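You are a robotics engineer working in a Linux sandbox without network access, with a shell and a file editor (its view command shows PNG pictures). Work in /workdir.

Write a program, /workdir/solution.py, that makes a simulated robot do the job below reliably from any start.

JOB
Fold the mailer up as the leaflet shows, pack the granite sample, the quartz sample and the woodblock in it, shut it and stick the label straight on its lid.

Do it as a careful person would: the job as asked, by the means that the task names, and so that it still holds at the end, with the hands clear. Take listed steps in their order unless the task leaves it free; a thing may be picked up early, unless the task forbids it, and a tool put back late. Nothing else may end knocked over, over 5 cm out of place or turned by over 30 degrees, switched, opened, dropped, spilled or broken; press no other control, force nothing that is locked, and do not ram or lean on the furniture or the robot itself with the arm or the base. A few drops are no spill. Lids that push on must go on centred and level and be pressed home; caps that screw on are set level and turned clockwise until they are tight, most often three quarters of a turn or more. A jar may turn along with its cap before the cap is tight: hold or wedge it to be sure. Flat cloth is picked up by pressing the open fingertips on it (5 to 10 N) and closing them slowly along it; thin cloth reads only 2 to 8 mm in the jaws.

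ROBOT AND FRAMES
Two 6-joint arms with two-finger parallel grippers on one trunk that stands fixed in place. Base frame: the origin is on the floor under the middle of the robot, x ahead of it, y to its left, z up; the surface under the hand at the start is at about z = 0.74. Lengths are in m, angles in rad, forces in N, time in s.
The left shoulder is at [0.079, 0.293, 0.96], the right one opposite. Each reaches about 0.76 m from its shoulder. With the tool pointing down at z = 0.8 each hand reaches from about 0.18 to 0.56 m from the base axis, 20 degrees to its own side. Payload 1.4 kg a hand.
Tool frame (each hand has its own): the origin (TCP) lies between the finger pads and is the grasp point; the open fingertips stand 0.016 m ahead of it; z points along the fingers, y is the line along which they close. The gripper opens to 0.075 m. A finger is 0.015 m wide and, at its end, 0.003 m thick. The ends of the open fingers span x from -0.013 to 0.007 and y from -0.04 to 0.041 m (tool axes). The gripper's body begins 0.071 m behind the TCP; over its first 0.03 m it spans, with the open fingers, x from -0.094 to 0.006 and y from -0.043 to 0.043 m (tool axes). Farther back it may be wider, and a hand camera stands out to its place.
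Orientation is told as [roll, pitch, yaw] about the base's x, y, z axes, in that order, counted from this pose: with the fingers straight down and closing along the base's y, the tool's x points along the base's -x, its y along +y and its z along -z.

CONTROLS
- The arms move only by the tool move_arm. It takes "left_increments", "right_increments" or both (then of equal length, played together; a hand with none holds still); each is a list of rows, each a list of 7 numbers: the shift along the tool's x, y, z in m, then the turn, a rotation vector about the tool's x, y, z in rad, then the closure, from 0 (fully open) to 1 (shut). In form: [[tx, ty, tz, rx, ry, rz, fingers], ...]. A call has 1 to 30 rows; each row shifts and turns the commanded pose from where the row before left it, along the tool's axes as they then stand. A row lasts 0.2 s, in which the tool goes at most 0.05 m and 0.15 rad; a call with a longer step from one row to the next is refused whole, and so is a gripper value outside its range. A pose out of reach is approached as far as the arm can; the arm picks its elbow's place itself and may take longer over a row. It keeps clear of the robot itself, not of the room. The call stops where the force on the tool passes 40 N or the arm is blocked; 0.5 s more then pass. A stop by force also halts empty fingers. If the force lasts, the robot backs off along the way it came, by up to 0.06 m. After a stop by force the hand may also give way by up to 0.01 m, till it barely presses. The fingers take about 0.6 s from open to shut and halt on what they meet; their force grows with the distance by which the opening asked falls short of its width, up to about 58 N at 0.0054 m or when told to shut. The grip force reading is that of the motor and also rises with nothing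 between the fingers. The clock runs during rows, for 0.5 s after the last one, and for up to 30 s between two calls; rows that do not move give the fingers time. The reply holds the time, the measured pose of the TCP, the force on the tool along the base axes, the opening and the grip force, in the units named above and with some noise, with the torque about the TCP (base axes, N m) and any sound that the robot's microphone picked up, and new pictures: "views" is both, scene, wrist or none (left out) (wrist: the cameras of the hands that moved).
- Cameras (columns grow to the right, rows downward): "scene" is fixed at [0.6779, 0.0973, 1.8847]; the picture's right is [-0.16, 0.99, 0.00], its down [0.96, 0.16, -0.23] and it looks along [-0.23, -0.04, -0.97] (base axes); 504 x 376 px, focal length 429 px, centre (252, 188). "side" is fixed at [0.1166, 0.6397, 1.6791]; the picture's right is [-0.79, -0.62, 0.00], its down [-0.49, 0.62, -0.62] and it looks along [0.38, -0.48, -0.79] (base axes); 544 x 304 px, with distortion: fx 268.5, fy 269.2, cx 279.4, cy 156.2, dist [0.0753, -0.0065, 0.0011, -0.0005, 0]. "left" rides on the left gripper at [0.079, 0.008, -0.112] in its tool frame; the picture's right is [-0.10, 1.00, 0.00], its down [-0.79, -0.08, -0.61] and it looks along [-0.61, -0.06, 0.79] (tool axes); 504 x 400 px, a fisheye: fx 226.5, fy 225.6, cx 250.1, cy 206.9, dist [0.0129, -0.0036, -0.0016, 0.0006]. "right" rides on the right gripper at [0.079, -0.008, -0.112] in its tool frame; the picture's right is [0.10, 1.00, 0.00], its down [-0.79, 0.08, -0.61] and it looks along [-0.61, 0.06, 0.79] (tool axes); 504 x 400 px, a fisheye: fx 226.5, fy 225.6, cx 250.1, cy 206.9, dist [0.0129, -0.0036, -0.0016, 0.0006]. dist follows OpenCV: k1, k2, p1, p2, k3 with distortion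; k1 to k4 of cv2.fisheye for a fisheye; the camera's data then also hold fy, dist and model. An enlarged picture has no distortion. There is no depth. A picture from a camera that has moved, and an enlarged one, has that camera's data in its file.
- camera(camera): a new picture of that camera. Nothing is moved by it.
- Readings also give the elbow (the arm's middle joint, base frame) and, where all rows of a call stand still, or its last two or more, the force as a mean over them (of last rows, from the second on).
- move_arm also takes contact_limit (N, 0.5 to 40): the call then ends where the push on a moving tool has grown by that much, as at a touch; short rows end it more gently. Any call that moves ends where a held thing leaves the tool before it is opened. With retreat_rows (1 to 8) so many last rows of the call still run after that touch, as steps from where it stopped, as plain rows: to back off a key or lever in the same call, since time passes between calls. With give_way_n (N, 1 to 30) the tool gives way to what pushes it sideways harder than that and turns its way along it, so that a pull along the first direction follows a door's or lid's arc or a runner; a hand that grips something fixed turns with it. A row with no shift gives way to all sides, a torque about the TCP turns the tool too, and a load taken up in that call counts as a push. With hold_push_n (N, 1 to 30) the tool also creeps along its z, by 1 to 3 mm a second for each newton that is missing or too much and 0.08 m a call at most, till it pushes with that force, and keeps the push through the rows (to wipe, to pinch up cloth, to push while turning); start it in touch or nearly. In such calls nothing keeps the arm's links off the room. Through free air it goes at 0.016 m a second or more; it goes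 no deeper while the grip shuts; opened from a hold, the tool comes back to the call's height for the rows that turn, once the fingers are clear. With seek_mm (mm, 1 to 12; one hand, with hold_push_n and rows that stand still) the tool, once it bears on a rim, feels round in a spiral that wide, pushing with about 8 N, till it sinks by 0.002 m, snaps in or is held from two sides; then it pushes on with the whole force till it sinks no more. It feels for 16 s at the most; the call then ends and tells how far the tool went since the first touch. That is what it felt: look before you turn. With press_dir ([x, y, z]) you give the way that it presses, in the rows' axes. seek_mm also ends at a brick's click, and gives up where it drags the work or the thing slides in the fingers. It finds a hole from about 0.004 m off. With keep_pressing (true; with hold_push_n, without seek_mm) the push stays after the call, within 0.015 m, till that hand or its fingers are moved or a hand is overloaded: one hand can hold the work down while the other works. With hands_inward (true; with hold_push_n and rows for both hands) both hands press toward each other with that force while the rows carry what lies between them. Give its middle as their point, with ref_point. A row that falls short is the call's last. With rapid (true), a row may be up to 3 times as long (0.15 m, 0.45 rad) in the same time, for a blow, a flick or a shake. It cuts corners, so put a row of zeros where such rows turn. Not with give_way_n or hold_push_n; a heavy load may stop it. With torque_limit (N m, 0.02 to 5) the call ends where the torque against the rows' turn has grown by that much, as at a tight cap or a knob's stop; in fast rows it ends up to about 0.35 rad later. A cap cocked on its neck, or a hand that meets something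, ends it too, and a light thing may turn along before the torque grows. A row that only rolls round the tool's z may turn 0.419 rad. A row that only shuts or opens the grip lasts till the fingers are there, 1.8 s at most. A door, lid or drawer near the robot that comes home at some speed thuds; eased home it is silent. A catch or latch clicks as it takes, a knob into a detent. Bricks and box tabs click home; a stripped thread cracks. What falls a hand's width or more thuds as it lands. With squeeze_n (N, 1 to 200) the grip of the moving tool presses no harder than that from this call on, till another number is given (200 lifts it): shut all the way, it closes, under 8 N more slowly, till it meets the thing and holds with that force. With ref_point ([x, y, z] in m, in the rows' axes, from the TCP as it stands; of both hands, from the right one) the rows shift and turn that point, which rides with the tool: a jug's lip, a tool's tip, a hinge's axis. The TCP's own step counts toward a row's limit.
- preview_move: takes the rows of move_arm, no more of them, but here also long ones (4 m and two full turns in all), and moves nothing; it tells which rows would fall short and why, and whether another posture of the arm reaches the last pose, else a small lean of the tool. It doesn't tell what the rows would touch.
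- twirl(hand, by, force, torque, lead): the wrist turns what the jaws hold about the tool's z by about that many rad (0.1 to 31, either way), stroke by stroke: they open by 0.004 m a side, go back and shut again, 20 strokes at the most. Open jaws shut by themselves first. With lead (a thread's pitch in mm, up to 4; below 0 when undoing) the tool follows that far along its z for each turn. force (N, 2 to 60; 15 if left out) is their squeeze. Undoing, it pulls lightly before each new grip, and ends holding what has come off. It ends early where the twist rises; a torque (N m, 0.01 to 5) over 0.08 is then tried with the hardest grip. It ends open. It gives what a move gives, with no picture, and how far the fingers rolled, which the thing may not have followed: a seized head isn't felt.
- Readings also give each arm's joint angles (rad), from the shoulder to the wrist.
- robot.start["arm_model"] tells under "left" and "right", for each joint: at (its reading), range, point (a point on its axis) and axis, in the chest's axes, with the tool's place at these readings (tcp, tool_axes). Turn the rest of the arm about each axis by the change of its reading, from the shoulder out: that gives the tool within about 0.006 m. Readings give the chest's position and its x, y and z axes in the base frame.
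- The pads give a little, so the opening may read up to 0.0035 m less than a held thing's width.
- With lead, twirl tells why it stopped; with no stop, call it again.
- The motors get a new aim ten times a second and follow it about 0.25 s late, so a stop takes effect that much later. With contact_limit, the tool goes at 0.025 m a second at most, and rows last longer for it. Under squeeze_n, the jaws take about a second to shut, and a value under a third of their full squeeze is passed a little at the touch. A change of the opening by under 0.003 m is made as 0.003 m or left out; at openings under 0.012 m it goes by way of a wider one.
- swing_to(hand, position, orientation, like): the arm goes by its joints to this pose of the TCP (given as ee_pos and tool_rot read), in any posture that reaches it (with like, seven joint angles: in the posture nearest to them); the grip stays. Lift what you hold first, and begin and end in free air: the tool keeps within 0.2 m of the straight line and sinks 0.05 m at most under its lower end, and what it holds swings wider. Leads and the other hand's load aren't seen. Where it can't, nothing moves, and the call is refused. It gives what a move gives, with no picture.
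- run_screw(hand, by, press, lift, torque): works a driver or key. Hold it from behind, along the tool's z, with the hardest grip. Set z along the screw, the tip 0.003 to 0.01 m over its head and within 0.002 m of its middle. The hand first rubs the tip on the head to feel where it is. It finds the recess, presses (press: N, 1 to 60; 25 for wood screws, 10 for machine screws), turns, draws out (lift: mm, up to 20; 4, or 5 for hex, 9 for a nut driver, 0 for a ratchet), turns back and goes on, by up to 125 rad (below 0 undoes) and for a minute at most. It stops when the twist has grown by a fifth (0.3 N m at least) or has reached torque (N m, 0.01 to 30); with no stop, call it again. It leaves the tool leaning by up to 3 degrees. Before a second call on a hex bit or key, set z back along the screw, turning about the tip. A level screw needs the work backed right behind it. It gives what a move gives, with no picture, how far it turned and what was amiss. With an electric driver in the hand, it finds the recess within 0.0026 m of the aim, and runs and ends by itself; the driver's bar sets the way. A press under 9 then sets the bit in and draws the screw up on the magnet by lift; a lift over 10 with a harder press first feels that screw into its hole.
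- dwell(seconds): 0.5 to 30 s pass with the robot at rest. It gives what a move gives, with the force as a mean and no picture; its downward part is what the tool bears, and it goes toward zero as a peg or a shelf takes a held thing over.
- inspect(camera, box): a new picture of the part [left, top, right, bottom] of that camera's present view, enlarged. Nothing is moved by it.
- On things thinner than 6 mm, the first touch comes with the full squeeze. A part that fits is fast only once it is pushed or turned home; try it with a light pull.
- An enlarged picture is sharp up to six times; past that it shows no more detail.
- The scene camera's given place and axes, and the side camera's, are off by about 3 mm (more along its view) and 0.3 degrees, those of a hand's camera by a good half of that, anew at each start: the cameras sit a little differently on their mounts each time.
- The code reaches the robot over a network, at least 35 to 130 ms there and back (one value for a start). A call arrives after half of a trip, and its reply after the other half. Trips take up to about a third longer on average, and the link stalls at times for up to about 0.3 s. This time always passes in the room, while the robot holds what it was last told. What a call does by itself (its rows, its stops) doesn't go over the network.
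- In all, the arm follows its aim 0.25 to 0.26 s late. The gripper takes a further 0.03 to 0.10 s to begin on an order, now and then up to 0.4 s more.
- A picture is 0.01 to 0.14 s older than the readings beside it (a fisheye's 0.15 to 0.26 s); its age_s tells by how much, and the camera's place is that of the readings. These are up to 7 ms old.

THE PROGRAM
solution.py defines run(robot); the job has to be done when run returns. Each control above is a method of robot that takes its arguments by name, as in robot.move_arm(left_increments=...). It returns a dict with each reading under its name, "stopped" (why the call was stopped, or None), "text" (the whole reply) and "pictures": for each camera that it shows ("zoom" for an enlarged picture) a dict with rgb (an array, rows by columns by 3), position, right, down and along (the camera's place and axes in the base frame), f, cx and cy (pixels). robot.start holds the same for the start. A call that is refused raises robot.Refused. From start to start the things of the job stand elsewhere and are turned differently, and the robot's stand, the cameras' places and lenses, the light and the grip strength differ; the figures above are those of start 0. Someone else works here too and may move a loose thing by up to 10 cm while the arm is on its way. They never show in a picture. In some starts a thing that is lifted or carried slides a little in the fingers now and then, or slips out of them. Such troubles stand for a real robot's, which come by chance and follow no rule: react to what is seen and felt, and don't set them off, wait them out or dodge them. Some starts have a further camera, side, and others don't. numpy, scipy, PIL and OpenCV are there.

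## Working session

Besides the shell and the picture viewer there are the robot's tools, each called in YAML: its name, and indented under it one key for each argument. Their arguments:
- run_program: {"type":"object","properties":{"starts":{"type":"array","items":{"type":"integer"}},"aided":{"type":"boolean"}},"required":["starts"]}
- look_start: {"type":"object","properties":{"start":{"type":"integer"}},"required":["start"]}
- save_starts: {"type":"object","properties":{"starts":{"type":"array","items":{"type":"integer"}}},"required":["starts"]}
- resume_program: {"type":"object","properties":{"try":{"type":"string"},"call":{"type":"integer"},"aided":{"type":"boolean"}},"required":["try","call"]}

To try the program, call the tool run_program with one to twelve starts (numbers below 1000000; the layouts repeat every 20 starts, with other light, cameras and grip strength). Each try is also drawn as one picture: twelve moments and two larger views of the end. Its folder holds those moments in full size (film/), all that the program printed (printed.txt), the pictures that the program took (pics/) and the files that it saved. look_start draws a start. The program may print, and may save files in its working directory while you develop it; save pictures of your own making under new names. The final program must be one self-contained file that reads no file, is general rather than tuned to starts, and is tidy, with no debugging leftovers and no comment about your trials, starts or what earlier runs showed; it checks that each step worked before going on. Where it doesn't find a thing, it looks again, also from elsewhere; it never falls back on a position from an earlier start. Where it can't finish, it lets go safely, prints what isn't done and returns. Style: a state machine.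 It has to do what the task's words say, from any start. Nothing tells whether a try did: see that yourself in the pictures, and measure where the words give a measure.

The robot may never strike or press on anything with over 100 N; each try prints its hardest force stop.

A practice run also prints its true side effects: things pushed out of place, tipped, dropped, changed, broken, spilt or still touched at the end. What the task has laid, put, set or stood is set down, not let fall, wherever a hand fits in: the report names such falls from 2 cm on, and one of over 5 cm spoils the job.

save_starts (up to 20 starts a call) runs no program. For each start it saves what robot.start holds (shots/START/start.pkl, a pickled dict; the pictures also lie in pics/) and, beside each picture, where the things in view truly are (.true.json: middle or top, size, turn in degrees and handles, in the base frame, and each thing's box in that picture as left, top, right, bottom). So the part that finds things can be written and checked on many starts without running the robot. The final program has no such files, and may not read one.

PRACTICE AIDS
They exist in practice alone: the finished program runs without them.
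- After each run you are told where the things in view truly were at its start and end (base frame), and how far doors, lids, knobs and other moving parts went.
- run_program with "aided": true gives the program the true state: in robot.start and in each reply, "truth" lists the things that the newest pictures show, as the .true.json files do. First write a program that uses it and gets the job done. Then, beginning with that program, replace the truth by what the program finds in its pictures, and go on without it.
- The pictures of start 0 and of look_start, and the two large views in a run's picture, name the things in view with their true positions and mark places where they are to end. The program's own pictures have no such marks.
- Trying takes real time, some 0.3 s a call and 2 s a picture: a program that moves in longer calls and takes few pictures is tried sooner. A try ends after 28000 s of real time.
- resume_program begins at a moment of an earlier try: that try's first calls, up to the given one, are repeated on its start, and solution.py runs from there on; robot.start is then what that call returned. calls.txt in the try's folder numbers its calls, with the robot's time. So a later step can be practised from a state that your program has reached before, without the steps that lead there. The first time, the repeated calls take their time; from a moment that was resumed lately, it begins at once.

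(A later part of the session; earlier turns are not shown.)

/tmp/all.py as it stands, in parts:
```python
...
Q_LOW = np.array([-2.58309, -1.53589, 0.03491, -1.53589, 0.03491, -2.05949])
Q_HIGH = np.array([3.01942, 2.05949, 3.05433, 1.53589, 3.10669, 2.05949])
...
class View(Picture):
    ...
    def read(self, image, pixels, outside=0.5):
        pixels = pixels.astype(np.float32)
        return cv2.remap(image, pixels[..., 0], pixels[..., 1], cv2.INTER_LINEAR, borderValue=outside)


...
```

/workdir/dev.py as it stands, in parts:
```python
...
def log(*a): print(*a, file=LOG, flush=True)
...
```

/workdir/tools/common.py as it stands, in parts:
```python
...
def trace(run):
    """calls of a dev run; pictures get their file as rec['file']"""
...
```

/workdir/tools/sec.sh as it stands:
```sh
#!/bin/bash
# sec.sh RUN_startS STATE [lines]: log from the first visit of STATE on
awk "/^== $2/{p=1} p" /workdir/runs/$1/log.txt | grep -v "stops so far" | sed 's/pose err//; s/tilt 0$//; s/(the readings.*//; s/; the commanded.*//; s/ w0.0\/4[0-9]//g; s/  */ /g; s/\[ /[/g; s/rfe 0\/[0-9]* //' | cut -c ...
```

```bash
cd /workdir; for s in 146 154 158 157 143; do echo "--- $s"; tools/sec.sh 065_start$s shut 22 250 | sed -E 's/(fron|back|l[a-z]{1,2}|r[a-z]{1,2})=(89|90|8[0-8]|9[1-9]|10[0-1]) //g' | cut -c1-170 | head -24; grep -E "^wing bent|^tuck bent" runs/065_start$s/log.txt | cut -c1-80; done
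```

```text
--- 146
== shut #444 t917
 look #446 right n=126 lid -1/-1 tuck 60/55 lt 90/81 li 90/98 rt 90/85 [0.7 2.5 1.6] 0.1 
over #448 t925 r [36 26 228] d[2 -5 -21] F[1 -1 0] w68.0/0 | lid=-1 tuck=55 | [0.7 2.5 1.6] 0.1 
pushed 114 #452 t930 r [36 21 165] d[0 -3 0] F[-2 3 -4] w62.3/0 | lid=4 tuck=116 | [-0.3 2.5 1.6] 0.1 
swung #455 t934 r [36 14 162] d[6 1 -19] F[0 -2 -3] w62.3/2 | lid=-1 tuck=111 | [-0.3 2.5 1.6] 0.1 
gripped 5 #458 t937 r [36 34 148] d[-4 -3 6] F[0 0 -5] w41.6/7 | lid=10 tuck=116 | [-0.3 2.5 1.6] 0.1 
 TEXT #460 stopped in row 5 (right hand): the held thing left the tool
drawn 14 to 24, 0.0 #463 t942 r [36 20 143] d[-6 -22 6] F[1 4 -5] w37.2/1 | lid=40 tuck=71 | [4.7 1.5 1.6] 0.1 
drawn 24 to 36, -1.0 #466 t944 r [36 7 135] d[-2 -19 -7] F[2 0 -2] w37.2/1 | lid=55 tuck=71 | [1.7 -4.5 1.6] -2.9 
drawn 34 to 47, -1.0 #468 t946 r [36 -4 125] d[0 -16 -12] F[2 0 -2] w37.2/1 | lid=65 tuck=71 | [1.7 -5.5 1.6] -2.9 
drawn 44 to 57, -1.0 #471 t947 r [36 -14 113] d[4 -15 -15] F[2 1 -2] w37.2/1 | lid=72 tuck=71 | [1.7 -5.5 1.6] -2.9 
drawn 54 to 67, -1.0 #474 t949 r [36 -21 99] d[10 -10 -17] F[0 1 -1] w37.2/0 | lid=76 tuck=73 | [1.7 -9.5 1.6] -4.9 
TROUBLE the tuck flap has slipped out of the jaws
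failed #477 t955 r [36 -1 240] d[1 -1 -4] F[-1 2 2] w71.9/0 | lid=45 tuck=68 | [1.7 -9.5 1.6] -4.9 
 look #484 None n=223 tuck -1/68 lt 90/81 li 90/98 [2.9 0.8 1.6] -0.1 
== shut #484 t965
 look #486 right n=303 lid 47/45 tuck 67/68 rt 90/85 ri 90/94 [-0.5 1.3 1.6] 0.3 
TROUBLE the lid hangs too low for its flap to be tucked in
failed #487 t971 r [133 -12 235] d[-1 0 0] F[0 1 0] w74.8/0 | lid=45 tuck=68 | [-0.5 1.3 1.6] 0.3 
 look #493 None n=228 lt 90/81 li 90/98 [1.8 1.4 1.4] 0.1 
== shut #493 t980
 look #496 right n=271 lid 48/45 tuck 67/68 lt 90/81 li 90/98 rt 90/85 [-0.5 1.3 1.4] 0.4 
wing bent #425 t840 l [150 -10 135] d[ 1 -2 -2] F[ 0 -1  0] w0.0/43 r [-64 -59  
wing bent #438 t888 r [150 -10 135] d[-1 -1 -3] F[ 0 -1  0] w0.0/43 l [-64 -59  
tuck bent #443 t916 r [ 91  19 222] d[ 1  0 -2] F[ 0 -1  0] w30.1/0 l [-64 -59  
--- 154
== shut #476 t972
 look #480 right n=152 lid -2/-4 tuck 60/57 lt 90/80 li 90/99 rt 90/82 rw 95/98 [-2.9 9.1 -0. ] -2.8 
over #482 t981 r [36 26 228] d[1 2 0] F[-1 2 1] w68.0/0 | lid=-4 tuck=57 | [-2.9 9.1 -0. ] -2.8 
pushed 111 #486 t986 r [36 15 165] d[1 2 3] F[-1 1 -4] w62.4/1 | lid=4 tuck=113 | [-2.9 9.1 -0. ] -2.8 
swung #489 t991 r [36 14 162] d[1 3 5] F[-1 5 -3] w62.4/1 | lid=5 tuck=116 | [-2.9 9.1 -0. ] -2.8 
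gripped 9 #492 t993 r [36 35 148] d[0 -10 4] F[0 0 -4] w40.6/6 | lid=10 tuck=116 | [-2.9 9.1 -0. ] -2.8 
drawn 14 to 15, 0.0 #495 t995 r [36 20 143] d[0 -5 8] F[0 0 -7] w40.6/6 | lid=15 tuck=116 | [-2.9 9.1 -0. ] -2.8 
drawn 24 to 25, -0.3 #497 t996 r [36 7 135] d[1 -6 7] F[-1 0 -6] w40.6/5 | lid=25 tuck=116 | [-2.9 9.1 -0. ] -2.8 
drawn 34 to 34, -0.6 #499 t998 r [36 -4 125] d[3 -7 7] F[-3 2 -8] w40.6/4 | lid=35 tuck=116 | [-2.9 9.1 -0. ] -2.8 
drawn 44 to 45, -0.8 #502 t1000 r [36 -14 113] d[1 -4 1] F[0 3 -4] w38.3/12 | lid=51 tuck=116 | [1.9 -0. -0. ] -3.8 
 TEXT #504 stopped in row 4 (right hand): the held thing left the tool
drawn 54 to 51, -1.0 #507 t1007 r [36 -21 100] d[-1 2 5] F[-1 2 -4] w38.3/2 | lid=60 tuck=101 | [5.7 -12.1 -0. ] -4.8 
drawn 62 to 49, -0.8 #511 t1012 r [36 -25 89] d[-5 10 16] F[-2 3 -7] w38.3/3 | lid=61 tuck=102 | [8.6 -18.2 -0. ] -4.8 
drawn 70 to 48, 0.4 #514 t1014 r [36 -28 77] d[-8 16 28] F[-2 2 -9] w38.9/5 | lid=60 tuck=106 | [11.5 -23.2 -0. ] -4.8 
 TEXT #516 stopped in row 4 (right hand): the held thing left the tool
drawn 72 to 83, 2.5 #519 t1018 r [36 -28 74] d[10 -10 -17] F[2 0 -6] w38.0/2 | tuck=88 | [-0.4 -17. -0. ] -4.8 
opened #522 t1022 r [36 -32 83] d[12 -9 -17] F[0 -1 -2] w50.5/0 | tuck=88 | [-1.3 -13. -0. ] -2.8 
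pressed #525 t1025 r [36 -36 68] d[11 -5 -2] F[-3 1 -15] w50.2/0 | tuck=88 | [-1.3 -13. -0. ] -2.8 
 look #530 right n=179 lt 90/81 li 90/99 rt 90/83 ri 90/96 [-2.2 3.3 0.2] -0.4 
shut 130 30 #532 t1030 r [129 -73 130] d[6 -8 -9] F[0 0 0] w50.2/0 | | [-2.2 3.3 0.2] -0.4 
== take_label #534 t1031
 stock #539 [] 1,-1,0 [-2.2 3.3 0.2] -0.4 
wing bent #457 t894 l [150 -10 135] d[ 1 -2 -1] F[ 0 -1  0] w0.0/44 r [-64 -59  
wing bent #470 t942 r [150 -10 135] d[ 1 -1 -1] F[ 0 -2  0] w0.0/43 l [-64 -59  
tuck bent #475 t971 r [ 91  19 222] d[ 2  0 -2] F[ 2 -1  0] w30.0/0 l [-64 -59  
--- 158
== shut #437 t924
 look #439 right n=197 lid -1/-4 tuck 60/58 lt 90/80 li 90/99 rt 90/82 rw 95/99 [-1.8 2.4 1.9] 0.8 
over #441 t930 r [36 24 227] d[-2 0 0] F[0 0 0] w68.0/0 | lid=-4 tuck=58 | [-1.8 2.4 1.9] 0.8 
pushed 85 #445 t935 r [36 15 164] d[5 5 -14] F[0 0 0] w61.9/0 | lid=-3 tuck=58 | [-1.8 2.4 1.9] 0.8 
over #449 t943 r [36 31 223] d[0 0 0] F[0 2 1] w68.4/0 | lid=-3 tuck=58 | [-1.8 2.4 1.9] 0.8 
pushed 104 #453 t948 r [36 23 168] d[-2 1 7] F[-1 2 -5] w62.6/1 | lid=5 tuck=104 | [-1.8 2.4 1.9] 0.8 
swung #456 t952 r [36 19 165] d[-3 5 6] F[0 3 -4] w62.6/0 | lid=6 tuck=108 | [-1.8 2.4 1.9] 0.8 
gripped 10 #459 t954 r [36 33 148] d[-4 -10 4] F[0 -1 -4] w37.1/6 | lid=14 tuck=116 | [-1.8 2.4 1.9] 0.8 
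drawn 15 to 16, 0.0 #462 t956 r [36 19 142] d[-4 -5 7] F[0 -1 -6] w36.7/5 | lid=19 tuck=116 | [-1.8 2.4 1.9] 0.8 
drawn 25 to 26, -0.3 #464 t958 r [36 6 134] d[-5 -6 7] F[0 0 -6] w36.7/6 | lid=29 tuck=116 | [-1.8 2.4 1.9] 0.8 
drawn 35 to 36, -0.6 #466 t959 r [36 -5 124] d[-4 -7 5] F[-2 2 -7] w36.7/5 | lid=40 tuck=116 | [-1.8 2.4 1.9] 0.8 
drawn 45 to 45, -0.9 #470 t964 r [36 -14 112] d[-4 -7 5] F[-1 2 -7] w36.7/5 | lid=50 tuck=116 | [-1.8 2.4 1.9] 0.8 
drawn 55 to 55, -1.0 #473 t968 r [36 -22 98] d[-2 -1 1] F[1 1 -3] w36.4/4 | lid=62 tuck=115 | [-3.3 -6.5 1.9] -1.2 
drawn 62 to 62, -1.0 #476 t972 r [36 -25 89] d[-2 -1 0] F[1 2 -4] w36.4/4 | lid=69 tuck=114 | [-3.3 -6.5 1.9] -1.2 
drawn 70 to 67, -1.0 #479 t974 r [36 -28 77] d[0 3 5] F[-1 1 -4] w38.9/0 | lid=75 tuck=111 | [-2.4 -9.5 1.9] -2.2 
opened #482 t978 r [36 -32 83] d[5 -5 -8] F[-1 0 -2] w50.4/0 | tuck=94 | [-4.2 -5.4 1.9] -0.2 
pressed #485 t980 r [36 -36 68] d[3 -1 -1] F[-2 0 -13] w50.4/0 | tuck=88 | [-4.2 -5.4 1.9] -0.2 
 look #490 right n=182 lt 90/81 li 90/99 rt 90/82 ri 90/98 rw 95/99 [-3.7 2. 1.5] -0.5 
shut 126 65 #492 t985 r [130 -57 130] d[3 -2 0] F[0 0 0] w50.4/0 | | [-3.7 2. 1.5] -0.5 
== take_label #494 t987
 stock #498 [] 0,1,1 [-3.7 2. 1.5] -0.5 
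label seen [2.3 -5.6 -0.2] 0.87 #505 t1009 r [293 203 124] d[0 2 2] F[0 1 0] w22.3/0
wing bent #418 t846 l [150 -10 135] d[ 1 -3 -1] F[ 0 -1  0] w0.0/40 r [-64 -59  
wing bent #431 t895 r [150 -10 135] d[ 1 -1 -1] F[ 0 -1  0] w0.0/46 l [-64 -59  
tuck bent #436 t923 r [ 91  19 222] d[ 0 -1 -1] F[1 0 0] w29.9/0 l [-64 -59  48]
--- 157
== shut #402 t855
 look #404 right n=105 lid -1/-1 tuck 60/55 lt 90/79 li 90/100 rt 90/84 [-3.9 1. 0.4] 0.4 
over #406 t864 r [36 25 227] d[-1 0 0] F[-1 2 0] w68.0/0 | lid=-1 tuck=55 lt=79 | [-3.9 1. 0.4] 0.4 
pushed 113 #410 t868 r [36 15 164] d[-1 -1 2] F[0 2 -3] w62.2/0 | lid=4 tuck=112 lt=79 | [-3.9 1. 0.4] 0.4 
swung #413 t873 r [36 13 161] d[-1 4 0] F[0 2 -2] w62.2/1 | lid=5 tuck=118 lt=79 | [-3.9 1. 0.4] 0.4 
gripped 7 #416 t875 r [36 34 148] d[1 -2 -4] F[0 0 -2] w36.8/2 | lid=6 tuck=134 lt=79 | [-4.8 4.1 0.4] 1.4 
drawn 14 to 12, 0.0 #419 t877 r [36 19 142] d[0 5 0] F[1 -2 -4] w36.8/3 | lid=11 tuck=134 lt=79 | [-4.8 4.1 0.4] 1.4 
drawn 24 to 21, 0.2 #421 t878 r [36 7 134] d[1 6 1] F[-2 -2 -5] w36.8/3 | lid=21 tuck=134 lt=79 | [-4.8 4.1 0.4] 1.4 
drawn 34 to 31, 0.4 #423 t880 r [36 -5 124] d[-1 5 3] F[0 -1 -5] w36.8/3 | lid=31 tuck=134 | [-4.8 4.1 0.4] 1.4 
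drawn 44 to 41, 0.6 #426 t881 r [36 -14 112] d[-1 3 5] F[0 0 -5] w36.8/3 | lid=42 tuck=134 | [-4.8 4.1 0.4] 1.4 
drawn 54 to 55, 0.8 #429 t886 r [36 -21 99] d[-1 -1 0] F[1 1 -4] w36.8/4 | lid=59 tuck=132 | [-4.8 4.1 0.4] 1.4 
drawn 62 to 64, 0.5 #432 t890 r [36 -25 89] d[0 -2 -3] F[1 0 -3] w36.8/4 | lid=69 tuck=132 | [-4.8 4.1 0.4] 1.4 
drawn 70 to 72, 0.1 #435 t891 r [36 -28 77] d[0 -2 -3] F[0 2 -4] w36.8/3 | lid=78 tuck=131 | [-4.8 4.1 0.4] 1.4 
opened #438 t895 r [36 -32 83] d[3 1 -4] F[0 0 -2] w50.0/1 | tuck=96 lt=79 | [-4.8 4.1 0.4] 1.4 
pressed #441 t897 r [36 -36 68] d[2 4 1] F[-1 0 -13] w49.8/0 | tuck=88 lt=79 | [-4.8 4.1 0.4] 1.4 
 look #444 right n=189 lt 90/79 li 90/100 rt 90/84 ri 90/96 [-5.3 2.8 0.8] -0.2 
shut 124 20 #446 t901 r [132 -45 130] d[2 -1 -1] F[1 -1 0] w49.8/0 | lt=79 | [-5.3 2.8 0.8] -0.2 
== take_label #448 t902
 stock #452 [] -0,0,0 [-5.3 2.8 0.8] -0.2 
label seen [-1.9 -1. 0.1] 0.90 #459 t922 r [298 51 125] d[1 -1 -3] F[0 0 0] w23.8/0
before 25 0 35 #460 t924 r [307 67 66] d[1 0 -2] F[0 0 0] w23.8/0
under #461 t926 r [321 89 68] d[-1 3 1] F[0 1 -1] w23.8/0
wing bent #383 t780 l [150 -10 135] d[-1 -4  1] F[0 0 0] w0.0/45 r [-64 -59  48]
wing bent #396 t827 r [150 -10 135] d[ 1 -2 -1] F[ 0 -1  0] w0.0/45 l [-64 -59  
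tuck bent #401 t854 r [ 91  19 222] d[-1 -1 -1] F[1 0 0] w30.0/0 l [-64 -59  48]
--- 143
== shut #362 t775
 look #364 right n=168 lid -1/-2 tuck 60/56 lt 90/80 li 90/99 rt 90/81 [-2.8 -0.5 1.3] 1.9 
over #366 t782 r [36 26 228] d[0 1 1] F[0 0 0] w68.3/0 | lid=-2 tuck=56 | [-2.8 -0.5 1.3] 1.9 
pushed 114 #370 t787 r [36 16 165] d[0 -3 -3] F[0 2 -3] w62.6/1 | lid=1 tuck=116 | [-2.8 -0.5 1.3] 1.9 
swung #373 t792 r [36 14 162] d[0 2 1] F[0 2 -3] w62.7/1 | lid=-0 tuck=116 | [-2.8 -0.5 1.3] 1.9 
gripped 6 #376 t794 r [36 34 148] d[-1 -3 2] F[0 -2 -4] w51.0/6 | lid=6 tuck=116 | [-2.8 -0.5 1.3] 1.9 
drawn 14 to 11, 0.0 #379 t796 r [36 20 143] d[-3 3 5] F[2 -4 -5] w50.9/6 | lid=10 tuck=116 | [-2.8 -0.5 1.3] 1.9 
drawn 24 to 22, 0.1 #381 t797 r [36 7 135] d[-3 2 5] F[1 -1 -6] w50.9/6 | lid=20 tuck=116 | [-2.8 -0.5 1.3] 1.9 
drawn 34 to 32, 0.3 #383 t798 r [36 -4 125] d[-3 1 5] F[0 0 -6] w50.8/5 | lid=31 tuck=116 | [-2.8 -0.5 1.3] 1.9 
drawn 44 to 45, 0.3 #386 t800 r [36 -14 113] d[-1 -2 1] F[-1 1 -4] w47.7/7 | lid=45 tuck=116 | [-2.8 -0.5 1.3] 1.9 
drawn 54 to 56, 0.1 #388 t802 r [36 -21 99] d[-1 -4 -1] F[0 2 -4] w46.7/5 | lid=57 tuck=116 | [-2.8 -0.5 1.3] 1.9 
drawn 62 to 63, -0.3 #390 t804 r [36 -25 89] d[-1 -1 -1] F[1 0 -3] w46.1/4 | lid=66 tuck=116 | [-2.8 -1.5 1.3] 0.9 
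drawn 70 to 67, -0.6 #393 t806 r [36 -28 77] d[-1 4 3] F[0 2 -4] w42.8/8 | lid=72 tuck=116 | [-2.2 -7.5 1.3] -0.1 
opened #396 t810 r [36 -32 83] d[3 -3 -8] F[0 1 -2] w48.8/1 | tuck=94 | [-3.8 -1.4 1.3] 1.9 
pressed #399 t812 r [36 -36 68] d[3 2 0] F[-2 1 -11] w48.7/0 | tuck=88 | [-3.8 -1.4 1.3] 1.9 
 look #402 right n=219 lt 90/80 li 90/99 rt 90/81 ri 90/98 [-3.5 1.9 1.8] -0.2 
shut 135 25 #404 t816 r [131 -49 130] d[1 -1 -2] F[1 -1 0] w48.7/0 | | [-3.5 1.9 1.8] -0.2 
== take_label #406 t817
 stock #410 [] 1,0,0 [-3.5 1.9 1.8] -0.2 
label seen [-0.1 -2.7 0.2] 0.92 #417 t838 r [452 71 124] d[0 3 1] F[0 1 0] w22.7/0
before 25 0 35 #418 t840 r [452 89 65] d[1 3 0] F[0 0 -1] w22.7/0
under #419 t842 r [452 112 65] d[1 2 0] F[0 1 0] w22.7/0
wing bent #343 t700 l [150 -10 135] d[ 0 -3 -1] F[ 0 -1  0] w0.0/43 r [-64 -59  
wing bent #356 t747 r [150 -10 135] d[ 1 -2 -2] F[ 0 -1  0] w0.0/40 l [-64 -59  
tuck bent #361 t774 r [ 91  19 222] d[ 0 -1 -1] F[0 0 0] w30.4/0 l [-64 -59  48]
```

```bash
cd /workdir; python3 - <<'E'
exec(open('/workdir/tools/common.py').read())
import re
for d in sorted(glob.glob('runs/065_*')):
    L=open(d+'/log.txt').read()
    tr=trace(d[5:]); out=[]
    for st in ('back_wall','first_side','second_side','pack','wings','tuck','shut','take_label'):
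        m=re.search(r'== %s #(\d+)'%st,L)
        if m:
            n=int(m.group(1))+ (6 if st not in('tuck',) else 0)
            if n in tr:
                p,R,_=tr[n]['mailer']; out.append('%s %.3f,%.3f,%.0f'%(st[:2],p[0],p[1],math.degrees(math.atan2(R[1,0],R[0,0]))))
    print(d[-3:],' | '.join(out))
tr=trace('065_start146')
for n in (445,447,449,450,451,454,457):
    r=tr[n]; print(n,r['call'],np.degrees(np.delete(r['right_joint angles'],2)).round(0),r['right_ee_pos'],[l for l in r['text'].split('\n') if not l.startswith(('t:','left_','right_','chest'))])
print(np.degrees(Q_LOW),np.degrees(Q_HIGH),np.degrees(tr[447]['arms']['right']['offsets']))
E
```

```text
141 ba 0.401,0.047,-89 | fi 0.404,0.046,-88
143 ba 0.404,0.051,-90 | fi 0.407,0.052,-89 | se 0.408,0.049,-91 | pa 0.410,0.050,-90 | wi 0.413,0.060,-88 | tu 0.410,0.055,-88 | sh 0.409,0.061,-86 | ta 0.413,0.061,-88
145 ba 0.401,0.047,-89 | fi 0.404,0.049,-88 | se 0.407,0.027,-87 | pa 0.409,0.025,-88 | wi 0.408,0.028,-88 | tu 0.409,0.024,-87 | sh 0.412,0.027,-86 | ta 0.410,0.030,-87
146 ba 0.399,0.060,-91 | fi 0.402,0.063,-91 | se 0.402,0.063,-91 | pa 0.411,0.057,-91 | wi 0.412,0.063,-90 | tu 0.414,0.060,-90 | sh 0.416,0.061,-90
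150 ba 0.398,0.094,-92 | fi 0.400,0.097,-92 | se 0.400,0.097,-92 | pa 0.403,0.089,-91 | wi 0.402,0.095,-91 | tu 0.403,0.089,-90 | sh 0.406,0.096,-90 | ta 0.403,0.096,-92
151 ba 0.402,0.038,-90 | fi 0.404,0.041,-90
152 ba 0.385,0.069,-89 | fi 0.383,0.072,-89 | se 0.391,0.073,-91 | pa 0.395,0.073,-89 | wi 0.382,0.072,-84 | tu 0.383,0.071,-85 | sh 0.387,0.078,-83 | ta 0.387,0.079,-84
154 ba 0.404,0.045,-88 | fi 0.405,0.048,-88 | se 0.404,0.043,-88 | pa 0.407,0.043,-87 | wi 0.411,0.051,-86 | tu 0.414,0.046,-86 | sh 0.421,0.053,-89 | ta 0.438,0.055,-86
155 ba 0.405,0.053,-92 | fi 0.407,0.052,-92 | se 0.405,0.051,-91 | pa 0.416,0.060,-93 | wi 0.412,0.062,-92 | tu 0.419,0.059,-94 | sh 0.421,0.064,-92 | ta 0.423,0.063,-93
156 ba 0.397,0.095,-85 | fi 0.398,0.097,-86 | se 0.399,0.097,-86 | pa 0.407,0.111,-86 | wi 0.405,0.115,-86 | tu 0.403,0.111,-87 | sh 0.405,0.114,-85 | ta 0.402,0.115,-87
157 ba 0.405,0.087,-88 | fi 0.405,0.093,-88 | se 0.406,0.088,-88 | pa 0.407,0.088,-88 | wi 0.406,0.092,-88 | tu 0.404,0.087,-88 | sh 0.404,0.093,-87 | ta 0.403,0.093,-88
158 ba 0.398,0.044,-89 | fi 0.399,0.048,-89 | se 0.398,0.044,-89 | pa 0.399,0.032,-88 | wi 0.396,0.044,-89 | tu 0.401,0.041,-89 | sh 0.402,0.045,-87 | ta 0.410,0.045,-87
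445 move_arm [ 22.  10. 100.  41.  56. -38.] [0.4016, -0.084, 0.9801] ["left joints allow a turn about the tool's z of: [0.349, -3.84]", "right joints allow a turn about the tool's z of: [2.793, -1.396]"]
447 move_arm [ 28.  61.  21.  85.  50. -54.] [0.4739, 0.0067, 0.9551] ["right joints allow a turn about the tool's z of: [0.0, -1.047]"]Traceback (most recent call last):
  File "<stdin>", line 15, in <module>
KeyError: 'right_joint angles'
```

```bash
cd /workdir; cat src/g_x_arrange.py; cat /tmp/sh.py; cat src/i_pack.py
```

```text
STRAIGHT = -math.pi / 2
RIM = RIM_PLACE[::7] * MM


def room_taken(marks, widths):
    """Points (m) all over the room that the hands take low beside the mailer, which is so wide (mm) at these v."""
    return np.array([(u, v) for v in sweep(marks[0], marks[-1], 10)
                     for u in np.linspace(-1, 1, 17) * np.interp(v, marks, widths)]) * MM


ROOM_TO_BEND = room_taken((-140, -50, -40, 75, 80, 160), (215, 205, 283, 307, 212, 219))
ROOM_TO_FOLD = room_taken((-140, -50, -40, 20, 30, 140), (145, 145, 235, 235, 150, 150))
ROOM_TO_PRY = room_taken((-30, 30), (262, 262))


def laid_out(points, mailer):
    return mailer.p[:2] + points @ mailer.R[:2, :2].T


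def hub_of(mailer):
    """The pose of the flat blank's middle."""
    return np.r_[mailer.at(0, 47, 0)[:2], mailer.yaw]


def around_hub(hub, angles=None):
    return Mailer.lying(*(hub[:2] - rot(EZ, hub[2])[:2, 1] * 47 * MM), hub[2], angles)


class Arranging(Bench):
    """The states that find everything and bring the blank to where it can be folded. Each returns the next one's name."""

    def survey(self):
        self.mailer = next(filter(None, map(search_blank, self.views())), None)
        if self.mailer is None:
            raise Trouble("the blank is not to be seen")
        return "calibrate"

    def calibrate(self):
        scene, shots = self.look_over(self.mailer.at(0, 47, 0), 0.33)[1], []
        for hand, s in SIDE.items():
            x, y, _ = self.mailer.at(0, 47, 0) - SHOULDER[hand]
            bearing = np.clip(-s * math.degrees(math.atan2(y, x)), 0, 42)
            for swing, heading, tilt, lean, far, z in (
                    (-10, -40, 10, 0, 0.32, 0.84), (0, -15, 30, -20, 0.46, 0.81), (5, 15, 10, 18, 0.38, 0.80),
                    (-10, 60, 30, 0, 0.41, 0.81), (16, 60, 8, -15, 0.35, 0.80), (0, 10, 20, 0, 0.33, 0.84)):
                out = np.array(cos_sin(-s * (bearing + swing))) * min(far, math.hypot(x, y) + 0.04)
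                pose = tool(-s * (bearing + swing + heading), tilt, -s * lean)
                self.rig.go({hand: [dict(at=np.r_[SHOULDER[hand][:2] + out, z], tool=pose, gap=0.0)]}, rest=2)
                shots.append((hand, *self.rig.snap(hand)))
            self.park(hand)
        self.mailer, used = self.rig.calibrate(shots, scene, self.mailer)
        if used < 3:
            raise Trouble("the hand cameras do not find the blank")
        self.edge, before = near_edge(self.rig.place_scene(self.rig.scene)), self.mailer
        self.observe()
        if misplacement(self.mailer, before) > 1.5:
            raise Trouble("the blank has been moved meanwhile")
        return "plan"

    def look_over(self, around=None, half=0.3):
        """The scene with both arms swung aside, and an enlarged part of it if a place is given."""
        self.park(*SIDE)
        self.rig.go({hand: [dict(at=np.array([0.12, 0.52 * s, 0.93]), tool=tool(72 * s))] for hand, s in SIDE.items()}, rest=1)
        views = [self.rig.overview()] + ([] if around is None else [self.rig.overview(around, half)])
        self.park(*SIDE)
        return views

    def views(self):
        """Pictures of the table, as many as are asked for: the scene with the arms in two places, then the hands' own."""
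        yield self.look_over()[0]
        yield self.rig.overview()
        for y, (hand, s) in itertools.product((0.33, 0.05), SIDE.items()):
            self.rig.go({hand: [dict(at=np.array([0.3, y * s, 0.98]), tool=tool(0, 5), gap=0.0)]}, rest=2)
            view = self.rig.look(hand)
            self.park(hand)
            yield view

    def take_stock(self):
        """Finds the feeder, the samples that are still outside, and the free part of the table."""
        for_label, for_blocks, for_table = itertools.tee(self.views(), 3)
        self.label = next((fit_label(view, label)[0] for view in for_label if (label := search_label(view)) is not None), None)
        if self.label is None:
            raise Trouble("the label is not to be seen")
        self.feeder, self.blocks = feeder_boxes(self.label), []
        while len(self.blocks) < len(self.berths) and (view := next(for_blocks, None)):
            for block in search_blocks(view, strangeness(view, self.mailer, self.feeder), self.edge, len(self.berths)):
                if len(self.others(block)) == len(self.blocks) < len(self.berths):
                    self.blocks.append(block)
        view = next(for_table)
        taken = bulky(table_map(view, strangeness(view, self.mailer, self.feeder), LOW, HIGH, CELL))
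        taken[:round((self.edge + 0.05 - LOW[0]) / CELL)] = False
        taken[:round((0.1 - LOW[0]) / CELL)] = True
        self.taken = taken
        self.ground = Ground(taken, [box.corners for box in self.feeder])

    def best_place(self, points, xs, ys, turns=(0,)):
        """The mailer's pose nearest to the handiest one at which these points stay clear of everything fixed."""
        def cost(x, y, turn):
            room = self.ground.room(laid_out(points, Mailer.lying(x, y, STRAIGHT + turn))).min()
            return 30 * max(0.02 - room, 0) + abs(y - 0.05) + 2 * abs(x - xs[0]) + 0.5 * abs(turn)

        x, y, turn = min(itertools.product(xs, ys, turns), key=lambda pose: cost(*pose))
        return Mailer.lying(x, y, STRAIGHT + turn)

    def route(self, goal):
        """The poses, one for each stroke, by which the blank gets to the goal clear of everything fixed."""
        start, end, options = hub_of(self.mailer), hub_of(goal), []
        for turn in wrap(end[2] - start[2]) + np.array([0, -2, 2]) * math.pi:
            if abs(turn) < 4.2:
                last = np.r_[end[:2], start[2] + turn]
                options += [[start, last]] + [
                    [start, *(np.array([x, y, start[2] + share * turn]) for share in shares), last]
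                    for x in np.arange(self.edge + 0.14, 0.51, 0.02) for y in np.arange(-0.1, 0.26, 0.02)
                    for shares in ((0,), (0.5,), (1,), (0, 1))]

        def strokes(legs):
            return np.concatenate([legs[:1]] + [np.linspace(a, b, 1 + math.ceil(max(
                abs(b[2] - a[2]) / 0.56, np.linalg.norm(b[:2] - a[:2]) / 0.13, 0.1)))[1:] for a, b in zip(legs, legs[1:])])

        def cost(hubs):
            fine = np.linspace(hubs[:-1], hubs[1:], 6)[1:].reshape(-1, 3)
            spots = (fine[:, 0] + 1j * fine[:, 1])[:, None] + np.exp(1j * fine[:, 2:]) * ((RIM - (0, 47 * MM)) @ (1, 1j))
            room = self.ground.room(np.stack([spots.real, spots.imag], -1)).min(1)
            overhang = np.maximum(self.edge - 0.05 - spots.real.min(1), 0)
            return (10 * np.maximum(0.02 - room, 0) + overhang).sum() + 0.1 * len(hubs) + np.abs(np.diff(hubs[:, :2], axis=0)).sum()

        return [around_hub(hub) for hub in min(map(strokes, options), key=cost)[1:]]

    def plan(self):
        """Chooses where the walls and ears are bent, where all the rest is done, and the way there."""
        self.observe()
        self.take_stock()
        if len(self.blocks) < len(self.berths):
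            raise Trouble("a sample is not to be seen")
        lanes = np.arange(0, 0.095, 0.01)
        self.last_place = self.best_place(np.r_[RIM, ROOM_TO_FOLD], [0.395], lanes)
        depths = [self.edge + 0.11 if 0.11 < x - self.edge < 0.14 else x for x in (0.395, 0.382, 0.37)]
        self.middle_place = self.best_place(np.r_[RIM, ROOM_TO_BEND], depths, np.arange(0, 0.165, 0.01), (0, -0.07, -0.14))
        if self.middle_place.p[1] <= lanes[-1] and abs(self.middle_place.yaw - STRAIGHT) < 0.01 and self.middle_place.p[0] > 0.38:
            self.last_place = self.middle_place
        self.strokes = self.route(self.middle_place)
        passed = [self.mailer, *self.strokes, self.last_place]
        outlines = [laid_out(RIM, around_hub(hub_of(a) + t * np.r_[hub_of(b)[:2] - hub_of(a)[:2], wrap(b.yaw - a.yaw)]))
                    for a, b in zip(passed, passed[1:]) for t in np.linspace(0, 1, 7)]
        self.zone = Ground(np.zeros_like(self.taken), outlines + [laid_out(ROOM_TO_PRY, self.middle_place)])
        return "clear"

    def clear(self):
        """Slides one sample out of the blank's and the hands' way."""
        in_way = [b for b in self.blocks if self.zone.room(Box(b, BLOCK).corners).min() < 0.006]
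        _, block, goal = max((self.better_place(block, self.zone) for block in in_way), key=merit_of, default=(0, None, None))
        if goal is None:
            return "to_middle"
        self.drag(block, goal)
        self.take_stock()
        return "clear"

    def in_the_way(self, block, tray=None):
        """The table and all that stands on it, but for this block."""
        boxes = [Box((0.6, 0, 0), (0.9, 2, 0.1), TABLE - 0.115), *self.feeder] + [Box(b, BLOCK) for b in self.others(block)]
        if tray:
            boxes += [Box((*tray.p[:2], tray.yaw), (0.21, 0.124, 0.068)),
                      Box((*tray.at(0, 59, 0)[:2], tray.yaw), (0.296, 0.024, 0.176), TABLE + 0.062)]
        return boxes

    def others(self, block):
        return [b for b in self.blocks if np.linalg.norm(b[:2] - block[:2]) > 0.03]

    @staticmethod
    def hand_for(block):
        return "left" if block[1] > 0.05 else "right"

    def grasp_for(self, block, boxes):
        """The best way to take a block by its long sides: its merit, the heading and the tilt."""
        arm, options = self.arms[self.hand_for(block)], []
        for heading in math.degrees(block[2]) + np.array([0, 180]):
            for tilt in (30, 37):
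                aims = [dict(at=np.r_[block[:2], TABLE + z], tool=tool(heading, tilt), pad=0, gap=0.07) for z in (0.007, 0.05, 0.1)]
                options.append((min(0.02, *(arm.leeway(aim, boxes) for aim in aims)) - tilt * 1e-4, heading, tilt))
        return max(options)

    def better_place(self, block, zone=None):
        """Where a block can be slid to so that it is out of the zone and easy to take: merit, the block, the place."""
        panels = [p + RIM_PLACE[RIM_PANEL == n] @ R[:, :2].T * MM for n, (R, p) in enumerate(self.mailer.frames().values())]
        ground = Ground(self.taken, [box.corners for box in self.feeder] + [Box(b, BLOCK).corners for b in self.others(block)]
                        + [points for points in panels if points[:, 2].min() < TABLE + 0.03])
        rim, boxes = Box(block, BLOCK).corners[::2], self.in_the_way(block, self.last_place)
        rim = np.r_[rim, (rim + rim[[1, 3, 0, 2]]) / 2]
        best = (-np.inf, block, None)
        for bearing, far in itertools.product(range(0, 360, 15), np.arange(0.03, 0.25, 0.03)):
            shift = np.array([*cos_sin(bearing), 0]) * far
            room = ground.room(rim + np.outer(np.linspace(0, 1, 9), shift)[:, None]).min(1)
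            free = min(room[-1] - 0.012, (rim + shift)[:, 0].min() - self.edge - 0.012, room.min() - min(room[0] - 0.003, 0.008),
                       zone.room(rim + shift).min() - 0.018 if zone else 1)
            if free >= 0 and 0.2 < np.linalg.norm((block + shift - SHOULDER[self.hand_for(block)])[:2]) < 0.56:
                merit = max(self.grasp_for(block + shift, boxes)[0], -0.03) - 0.04 * far + 0.2 * min(room[-1], 0.04)
                best = max(best, (merit, block, block + shift), key=merit_of)
        return best

    def hover(self, hand, spot, height, pose, gap):
        arm = self.arms[hand]
        self.rig.go({hand: [dict(at=np.r_[arm.aim["at"][:2], max(arm.aim["at"][2], TABLE + 0.11)], push=NO_PUSH),
                            dict(at=np.r_[spot[:2], TABLE + 0.11], tool=pose, gap=gap, pad=0),
                            dict(at=np.r_[spot[:2], TABLE + height])]}, rest=2)

    def sight_block(self, hand, block):
        """The block as the hand's camera finds it from above."""
        view = self.rig.look(hand)
        seen, clearness = fit_box(view, strangeness(view, self.mailer, self.feeder), block, BLOCK)
        if clearness < 0.5 or np.linalg.norm(seen[:2] - block[:2]) > 0.025:
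            raise Trouble("the sample no longer lies where it was")
        return seen

    def drag(self, block, goal):
        """Slides a block with the fingertips pressed on its top."""
        hand, boxes = self.hand_for(block), self.in_the_way(block, self.mailer if self.mailer.angles["back"] > 45 else None)
        spots = [np.r_[p[:2], TABLE + z] for p in np.linspace(block, goal, 4) for z in (0.02, 0.1)]
        x, y, _ = (block + goal) / 2 - SHOULDER[hand]

        def merit(swing, tilt):
            pose = tool(math.degrees(math.atan2(y, x)) + swing, tilt)
            room = min(self.arms[hand].leeway(dict(at=at, tool=pose, pad=0, gap=0), boxes) for at in spots)
            return min(room, 0.02) - 1e-4 * tilt - 3e-5 * abs(swing)

        swing, tilt = max(itertools.product((0, -30, 30, -60, 60), (8, 18, 27, 35, 42)), key=lambda pose: merit(*pose))
        self.hover(hand, block, 0.05, tool(math.degrees(math.atan2(y, x)) + swing, tilt), 0.0)
        start = self.sight_block(hand, block)
        count = math.ceil(np.linalg.norm(goal[:2] - start[:2]) / 0.01)
        self.slide({hand: np.linspace(*(np.r_[p[:2], TABLE + BLOCK[2] + 0.002] for p in (start, goal)), count + 1)})

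    def slide(self, paths, press=5.0):
        """Sets fingertips down at the starts of their paths and draws them along; what they lag is made up for."""
        self.rig.go({hand: [dict(at=path[0] + 0.014 * EZ)] for hand, path in paths.items()}, rest=2)
        ways = {}
        for hand, path in paths.items():
            miss = (self.arms[hand].tip - self.arms[hand].aim["at"]) * (1, 1, 0)
            ways[hand] = [dict(at=path[0] - miss, pace=0.004), dict(push=-press * EZ, rows=2)]
            for before, at in zip(path, path[1:]):
                step = at - before
                ways[hand].append(dict(at=at, push=0.55 * press * step / (np.linalg.norm(step) + 0.002) - press * EZ))
        for _ in range(3):
            going = self.rig.move(ways, rest=1)
            short = {hand: (path[-1] - self.arms[hand].tip) * (1, 1, 0) for hand, path in paths.items()}
            if not going or max(map(np.linalg.norm, short.values())) < 0.004:
                break
            ways = {hand: [dict(at=self.arms[hand].aim["at"] + 1.3 * short[hand], rows=2)] for hand in paths}
        self.note("slid")
        self.rig.go({hand: [dict(at=np.r_[self.arms[hand].tip[:2], path[-1][2]], push=NO_PUSH, rows=2),
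                            dict(at=np.r_[self.arms[hand].tip[:2], TABLE + 0.1])] for hand, path in paths.items()}, rest=1)

    def stroke_grips(self, poses):
        """For each hand, the path of a spot on the mailer through these poses and the tool's axes for pressing on it."""
        spots, stances = [(48, 15)], [(0, 8), (20, 8), (20, 0)]
        if self.mailer.angles["right outer"] < 20:
            spots = [(62, 5), (140, 20), (70, 90), (65, 190), (0, 200)]
            stances = [(15, 0), (45, 0), (75, 0), (0, 15), (20, 15)]
        if self.mailer.angles["front"] < 5:
            spots += [(70, -90), (0, -85)]
        paths = [np.array([pose.at(s * u, v, CARD + 1) for pose in poses]) for u, v in spots for s in (-1, 1)]
        options = {hand: [] for hand in SIDE}
        raised = [points[points[:, 2] > TABLE + 0.02] for points in (
            pose.carried(np.r_[FACE_PANEL, RIM_PANEL], np.r_[FACE_PLACE, RIM_PLACE])[0] for pose in (poses[0], poses[-1]))]
        for (hand, arm), path, (inward, lean) in itertools.product(self.arms.items(), paths, stances):
            far = np.linalg.norm((path - SHOULDER[hand])[:, :2], axis=1).max()
            pose = tool(-inward * SIDE[hand], np.interp(far, (0.36, 0.6), (5, 38)), -lean * SIDE[hand])
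            aims = [dict(at=at, tool=pose, pad=0, gap=0) for at in path[[0, len(path) // 2, -1]]]
            room = min(0.02, path[:, 0].min() - self.edge - 0.01, *(arm.leeway(aim, self.feeder) for aim in aims))
            bulks = [arm.bulk(aim) for aim in aims]
            for points, (centres, radii) in zip(raised, bulks[::2]):
                room = (cdist(points, centres) - radii - 0.01).min(initial=room)
            options[hand].append((room - 3e-5 * (inward + 3 * lean) - 0.01 * far, path, pose, bulks))

        def merit(left, right):
            apart = min((cdist(a, b) - ra[:, None] - rb).min() for (a, ra), (b, rb) in zip(left[3], right[3]))
            span = np.linalg.norm(left[1][0] - right[1][0])
            return min(left[0], right[0], 0.5 * (apart - 0.03), 0.3 * (span - 0.08)) + 0.2 * (left[0] + right[0])

        best = [sorted(found, key=merit_of)[-14:] for found in options.values()]
        return {hand: grip[1:3] for hand, grip in zip(SIDE, max(itertools.product(*best), key=lambda pair: merit(*pair)))}

    def stroke(self, goal):
        """Slides and turns the mailer to a pose close by, with a fingertip of each hand pressed on it.

        The fingertips creep on the card, so they go somewhat farther than the mailer is to."""
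        start = hub_of(self.mailer)
        step = np.r_[1.17 * (hub_of(goal) - start)[:2], 1.3 * wrap(goal.yaw - self.mailer.yaw)]
        count = math.ceil(max(abs(step[2]) / 0.05, np.linalg.norm(step[:2]) / 0.01, 3))
        poses = [around_hub(hub, self.mailer.angles) for hub in np.linspace(start, start + step, count + 1)]
        grips, ways = self.stroke_grips(poses), {}
        for hand, (path, pose) in grips.items():
            at = self.arms[hand].aim["at"]
            height = max(at[2], TABLE + 0.1)
            ways[hand] = [dict(at=np.r_[at[:2], height]), dict(at=np.r_[path[0][:2], height], gap=0.0, pad=0, tool=pose)]
        self.rig.go(ways, rest=2)
        self.observe("right")
        if misplacement(self.mailer, poses[0]) < 2.5:
            self.slide({hand: path for hand, (path, _) in grips.items()}, 11)
            self.mailer = goal.folded(self.mailer.angles)
            self.observe("right")

    def place(self, goal, leeway=1.0):
        """Strokes the mailer to a pose, to within so many times 8 mm and 3 degrees."""
        for strokes in range(5):
            if misplacement(self.mailer, goal) < leeway * (1 if strokes < 2 else 1.6):
                return
            self.stroke(goal)
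        if misplacement(self.mailer, goal) > 2.4 * leeway:
            raise Trouble("the mailer does not slide to its place")

    def to_middle(self):
        for goal in self.strokes[:-1]:
            self.place(goal, 4)
        self.place(self.middle_place)
        self.station = self.middle_place
        return "start_front"

    def straighten(self):
        """The work on the front wall may have shifted the blank; it only turns well while its sides lie flat."""
        self.place(self.station, 1.3)
        return "sides"

    def to_last_place(self):
        self.station = self.last_place
        self.place(self.station, 1.6)
        return "nudge_front"
import sys
sys.argv=['x']
exec(open('/workdir/tools/dry.py').read().split("if __name__==")[0])
LIM.update({'m':6,'h':45,'b':25,'c':20}); STRIDE=1
ow,ot=Dry.on_wedge,Dry.on_tuck
def on_wedge(s,lid,*a,**k):
    s.mailer=s.mailer.folded({'lid':lid,'tuck':116}); return ow(s,lid,*a,**k)
def on_tuck(s,lid,tuck,*a,**k):
    s.mailer=s.mailer.folded({'lid':lid,'tuck':tuck}); return ot(s,lid,tuck,*a,**k)
Dry.on_wedge,Dry.on_tuck=on_wedge,on_tuck; Dry.require_shut=lambda s: None
oe=Arm.eased
def eased(s,aim):
    r=oe(s,aim); t=np.degrees(np.linalg.norm(rotvec(aim['tool'].T@r['tool'])))
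    if t>0.5: print('eased %.0f'%t,end=' ')
    return r
Arm.eased=eased
for x,y,a,T in [(0.395,0.06,-90,True),(0.415,0.10,-86,False),(0.385,-0.02,-93,False),(0.42,0.03,-84,False),(0.38,0.10,-96,False)]:
    TOUCH=T
    job=setup(14);job.plan();print('--',x,y,a)
    ang=dict.fromkeys(NAMES[1:],89.5);ang.update({'lid':-4,'tuck':58,'left wing':94,'right wing':94})
    job.mailer=Mailer.lying(x,y,math.radians(a),ang);job.hand='right'
    job.steady()
    try: job.shut()
    except Trouble as e: print('TROUBLE',e)


class Packing(Folding):
    """The states that put the samples into the tray."""

    def pick(self, hand, block):
        """Takes a block up from the table. Returns the hand's tilt and how high above the table its tips were."""
        arm, boxes = self.arms[hand], self.in_the_way(block, self.mailer)
        self.hover(hand, block, 0.045, tool(*self.grasp_for(block, boxes)[1:]), OPEN)
        block = self.sight_block(hand, block)
        _, heading, tilt = self.grasp_for(block, boxes)
        miss = arm.tip - arm.aim["at"]
        self.rig.go({hand: [dict(at=np.r_[block[:2], TABLE + 0.04] - miss, tool=tool(heading, tilt)),
                            dict(at=np.r_[block[:2], TABLE + 0.008] - miss, pace=0.008), dict(rows=1),
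                            dict(gap=0.03, rows=4)]}, rest=2, squeeze_n=200)
        self.note("gripped")
        if not 0.035 < arm.width < 0.044:
            raise Trouble("the sample is not in the jaws")
        return tilt, (arm.tip[2] - TABLE) / MM

    def stow(self, berth, tilt, height):
        """Sets the held block down on the tray's floor."""
        arm, lean = self.arms[self.hand], -7 * np.sign(berth)
        weight = (0, 0, 1.0)
        self.rig.go({self.hand: [dict(at=np.r_[arm.tip[:2], TABLE + 0.1], pace=0.02, push=EZ)]}, carrying=True)
        self.work([dict(at=(215, -20, 100), tool=(0, tilt, 0), push=weight, pace=22),
                   dict(at=(berth, -8, 100), tool=(0, tilt, lean), pace=22)], rest=2, carrying=True)
        self.observe(self.hand)
        self.work([dict(at=(berth, 2, 45), pace=15)], rest=2, carrying=True)
        spot = np.array([berth, 2, CARD + height]) - (self.place_of(self.hand) - self.aim_of(self.hand)) * (1, 1, 0)
        self.work([dict(at=spot, pace=6), dict(push=(0, 0, -2), rows=2)], rest=1, carrying=True)
        self.note("set down")
        if arm.width < 0.012:
            raise Trouble("the sample has slipped out of the jaws")
        self.work([dict(gap=47, push=(0, 0, 0), rows=2), dict(rows=2), dict(at=(*spot[:2], 30), pace=10), dict(at=(berth, -10, 110)), dict(at=(190, -40, 130))])
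        self.note("stowed")

    def put_back(self, source):
        """Sets a block that is still in the jaws down where it was taken."""
        arm = self.arms[self.hand]
        if arm.width > 0.012 and arm.aim["gap"] < arm.width - 0.003:
            self.rig.move({self.hand: [dict(at=np.r_[arm.tip[:2], TABLE + 0.11], pace=0.015, push=EZ),
                                       dict(at=np.r_[source["at"][:2], TABLE + 0.11], tool=source["tool"], pace=0.02),
                                       dict(at=source["at"] + 0.02 * EZ), dict(source, pace=0.004)]}, rest=2, carrying=True)

    def look_in_tray(self):
        """Counts the samples in the tray, and keeps the berths that are most free for those that are still outside."""
        self.hand = "right"
        self.work([dict(at=(150, -50, 130), tool=(85, 12, 0), gap=0, pad=0), dict(at=(-35, -15, 115))], rest=2)
        view, (u, v) = self.rig.look(self.hand), np.meshgrid(np.arange(-92, 93), np.arange(-52, 53))
        self.work([dict(at=(150, -50, 130))])
        tops = self.mailer.p + np.stack([u * MM, v * MM, np.full(u.shape, CARD * MM + BLOCK[2])], -1) @ self.mailer.R.T
        covered = view.read(view.tone, view.project(tops)) < 0.96
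        self.note("covered %.2f" % (covered.sum() / 2880))
        if covered.sum() * MM ** 2 < (len(BERTHS) - len(self.blocks) - 0.65) * BLOCK[0] * BLOCK[1]:
            raise Trouble("a sample is neither on the table nor in the tray")
        self.berths = sorted(sorted(BERTHS, key=lambda berth: covered[np.abs(u - berth) < 26].sum())[:len(self.blocks)])

    def pack(self):
        """Packs one sample, the one that is easiest to take."""
        if self.berths:
            self.take_stock()
        if len(self.blocks) < len(self.berths) or not self.blocks:
            self.look_in_tray()
        if not self.blocks:
            return "wings"
        merits = [self.grasp_for(block, self.in_the_way(block, self.mailer))[0] for block in self.blocks]
        block = self.blocks[np.argmax(merits)]
        self.hand = self.hand_for(block)
        if max(merits) < 0.003:
            _, block, goal = max(map(self.better_place, self.blocks), key=merit_of)
            if goal is None:
                raise Trouble("there is no room to take a sample")
            self.drag(block, goal)
            return "pack"
        berth = self.berths[0 if self.hand == "left" else -1]
        grasp, source = self.pick(self.hand, block), self.arms[self.hand].aim
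        try:
            self.stow(berth * -SIDE[self.hand], *grasp)
        except Trouble:
            self.put_back(source)
            raise
        self.berths.remove(berth)
        self.blocks = self.others(block)
        return "pack"
```

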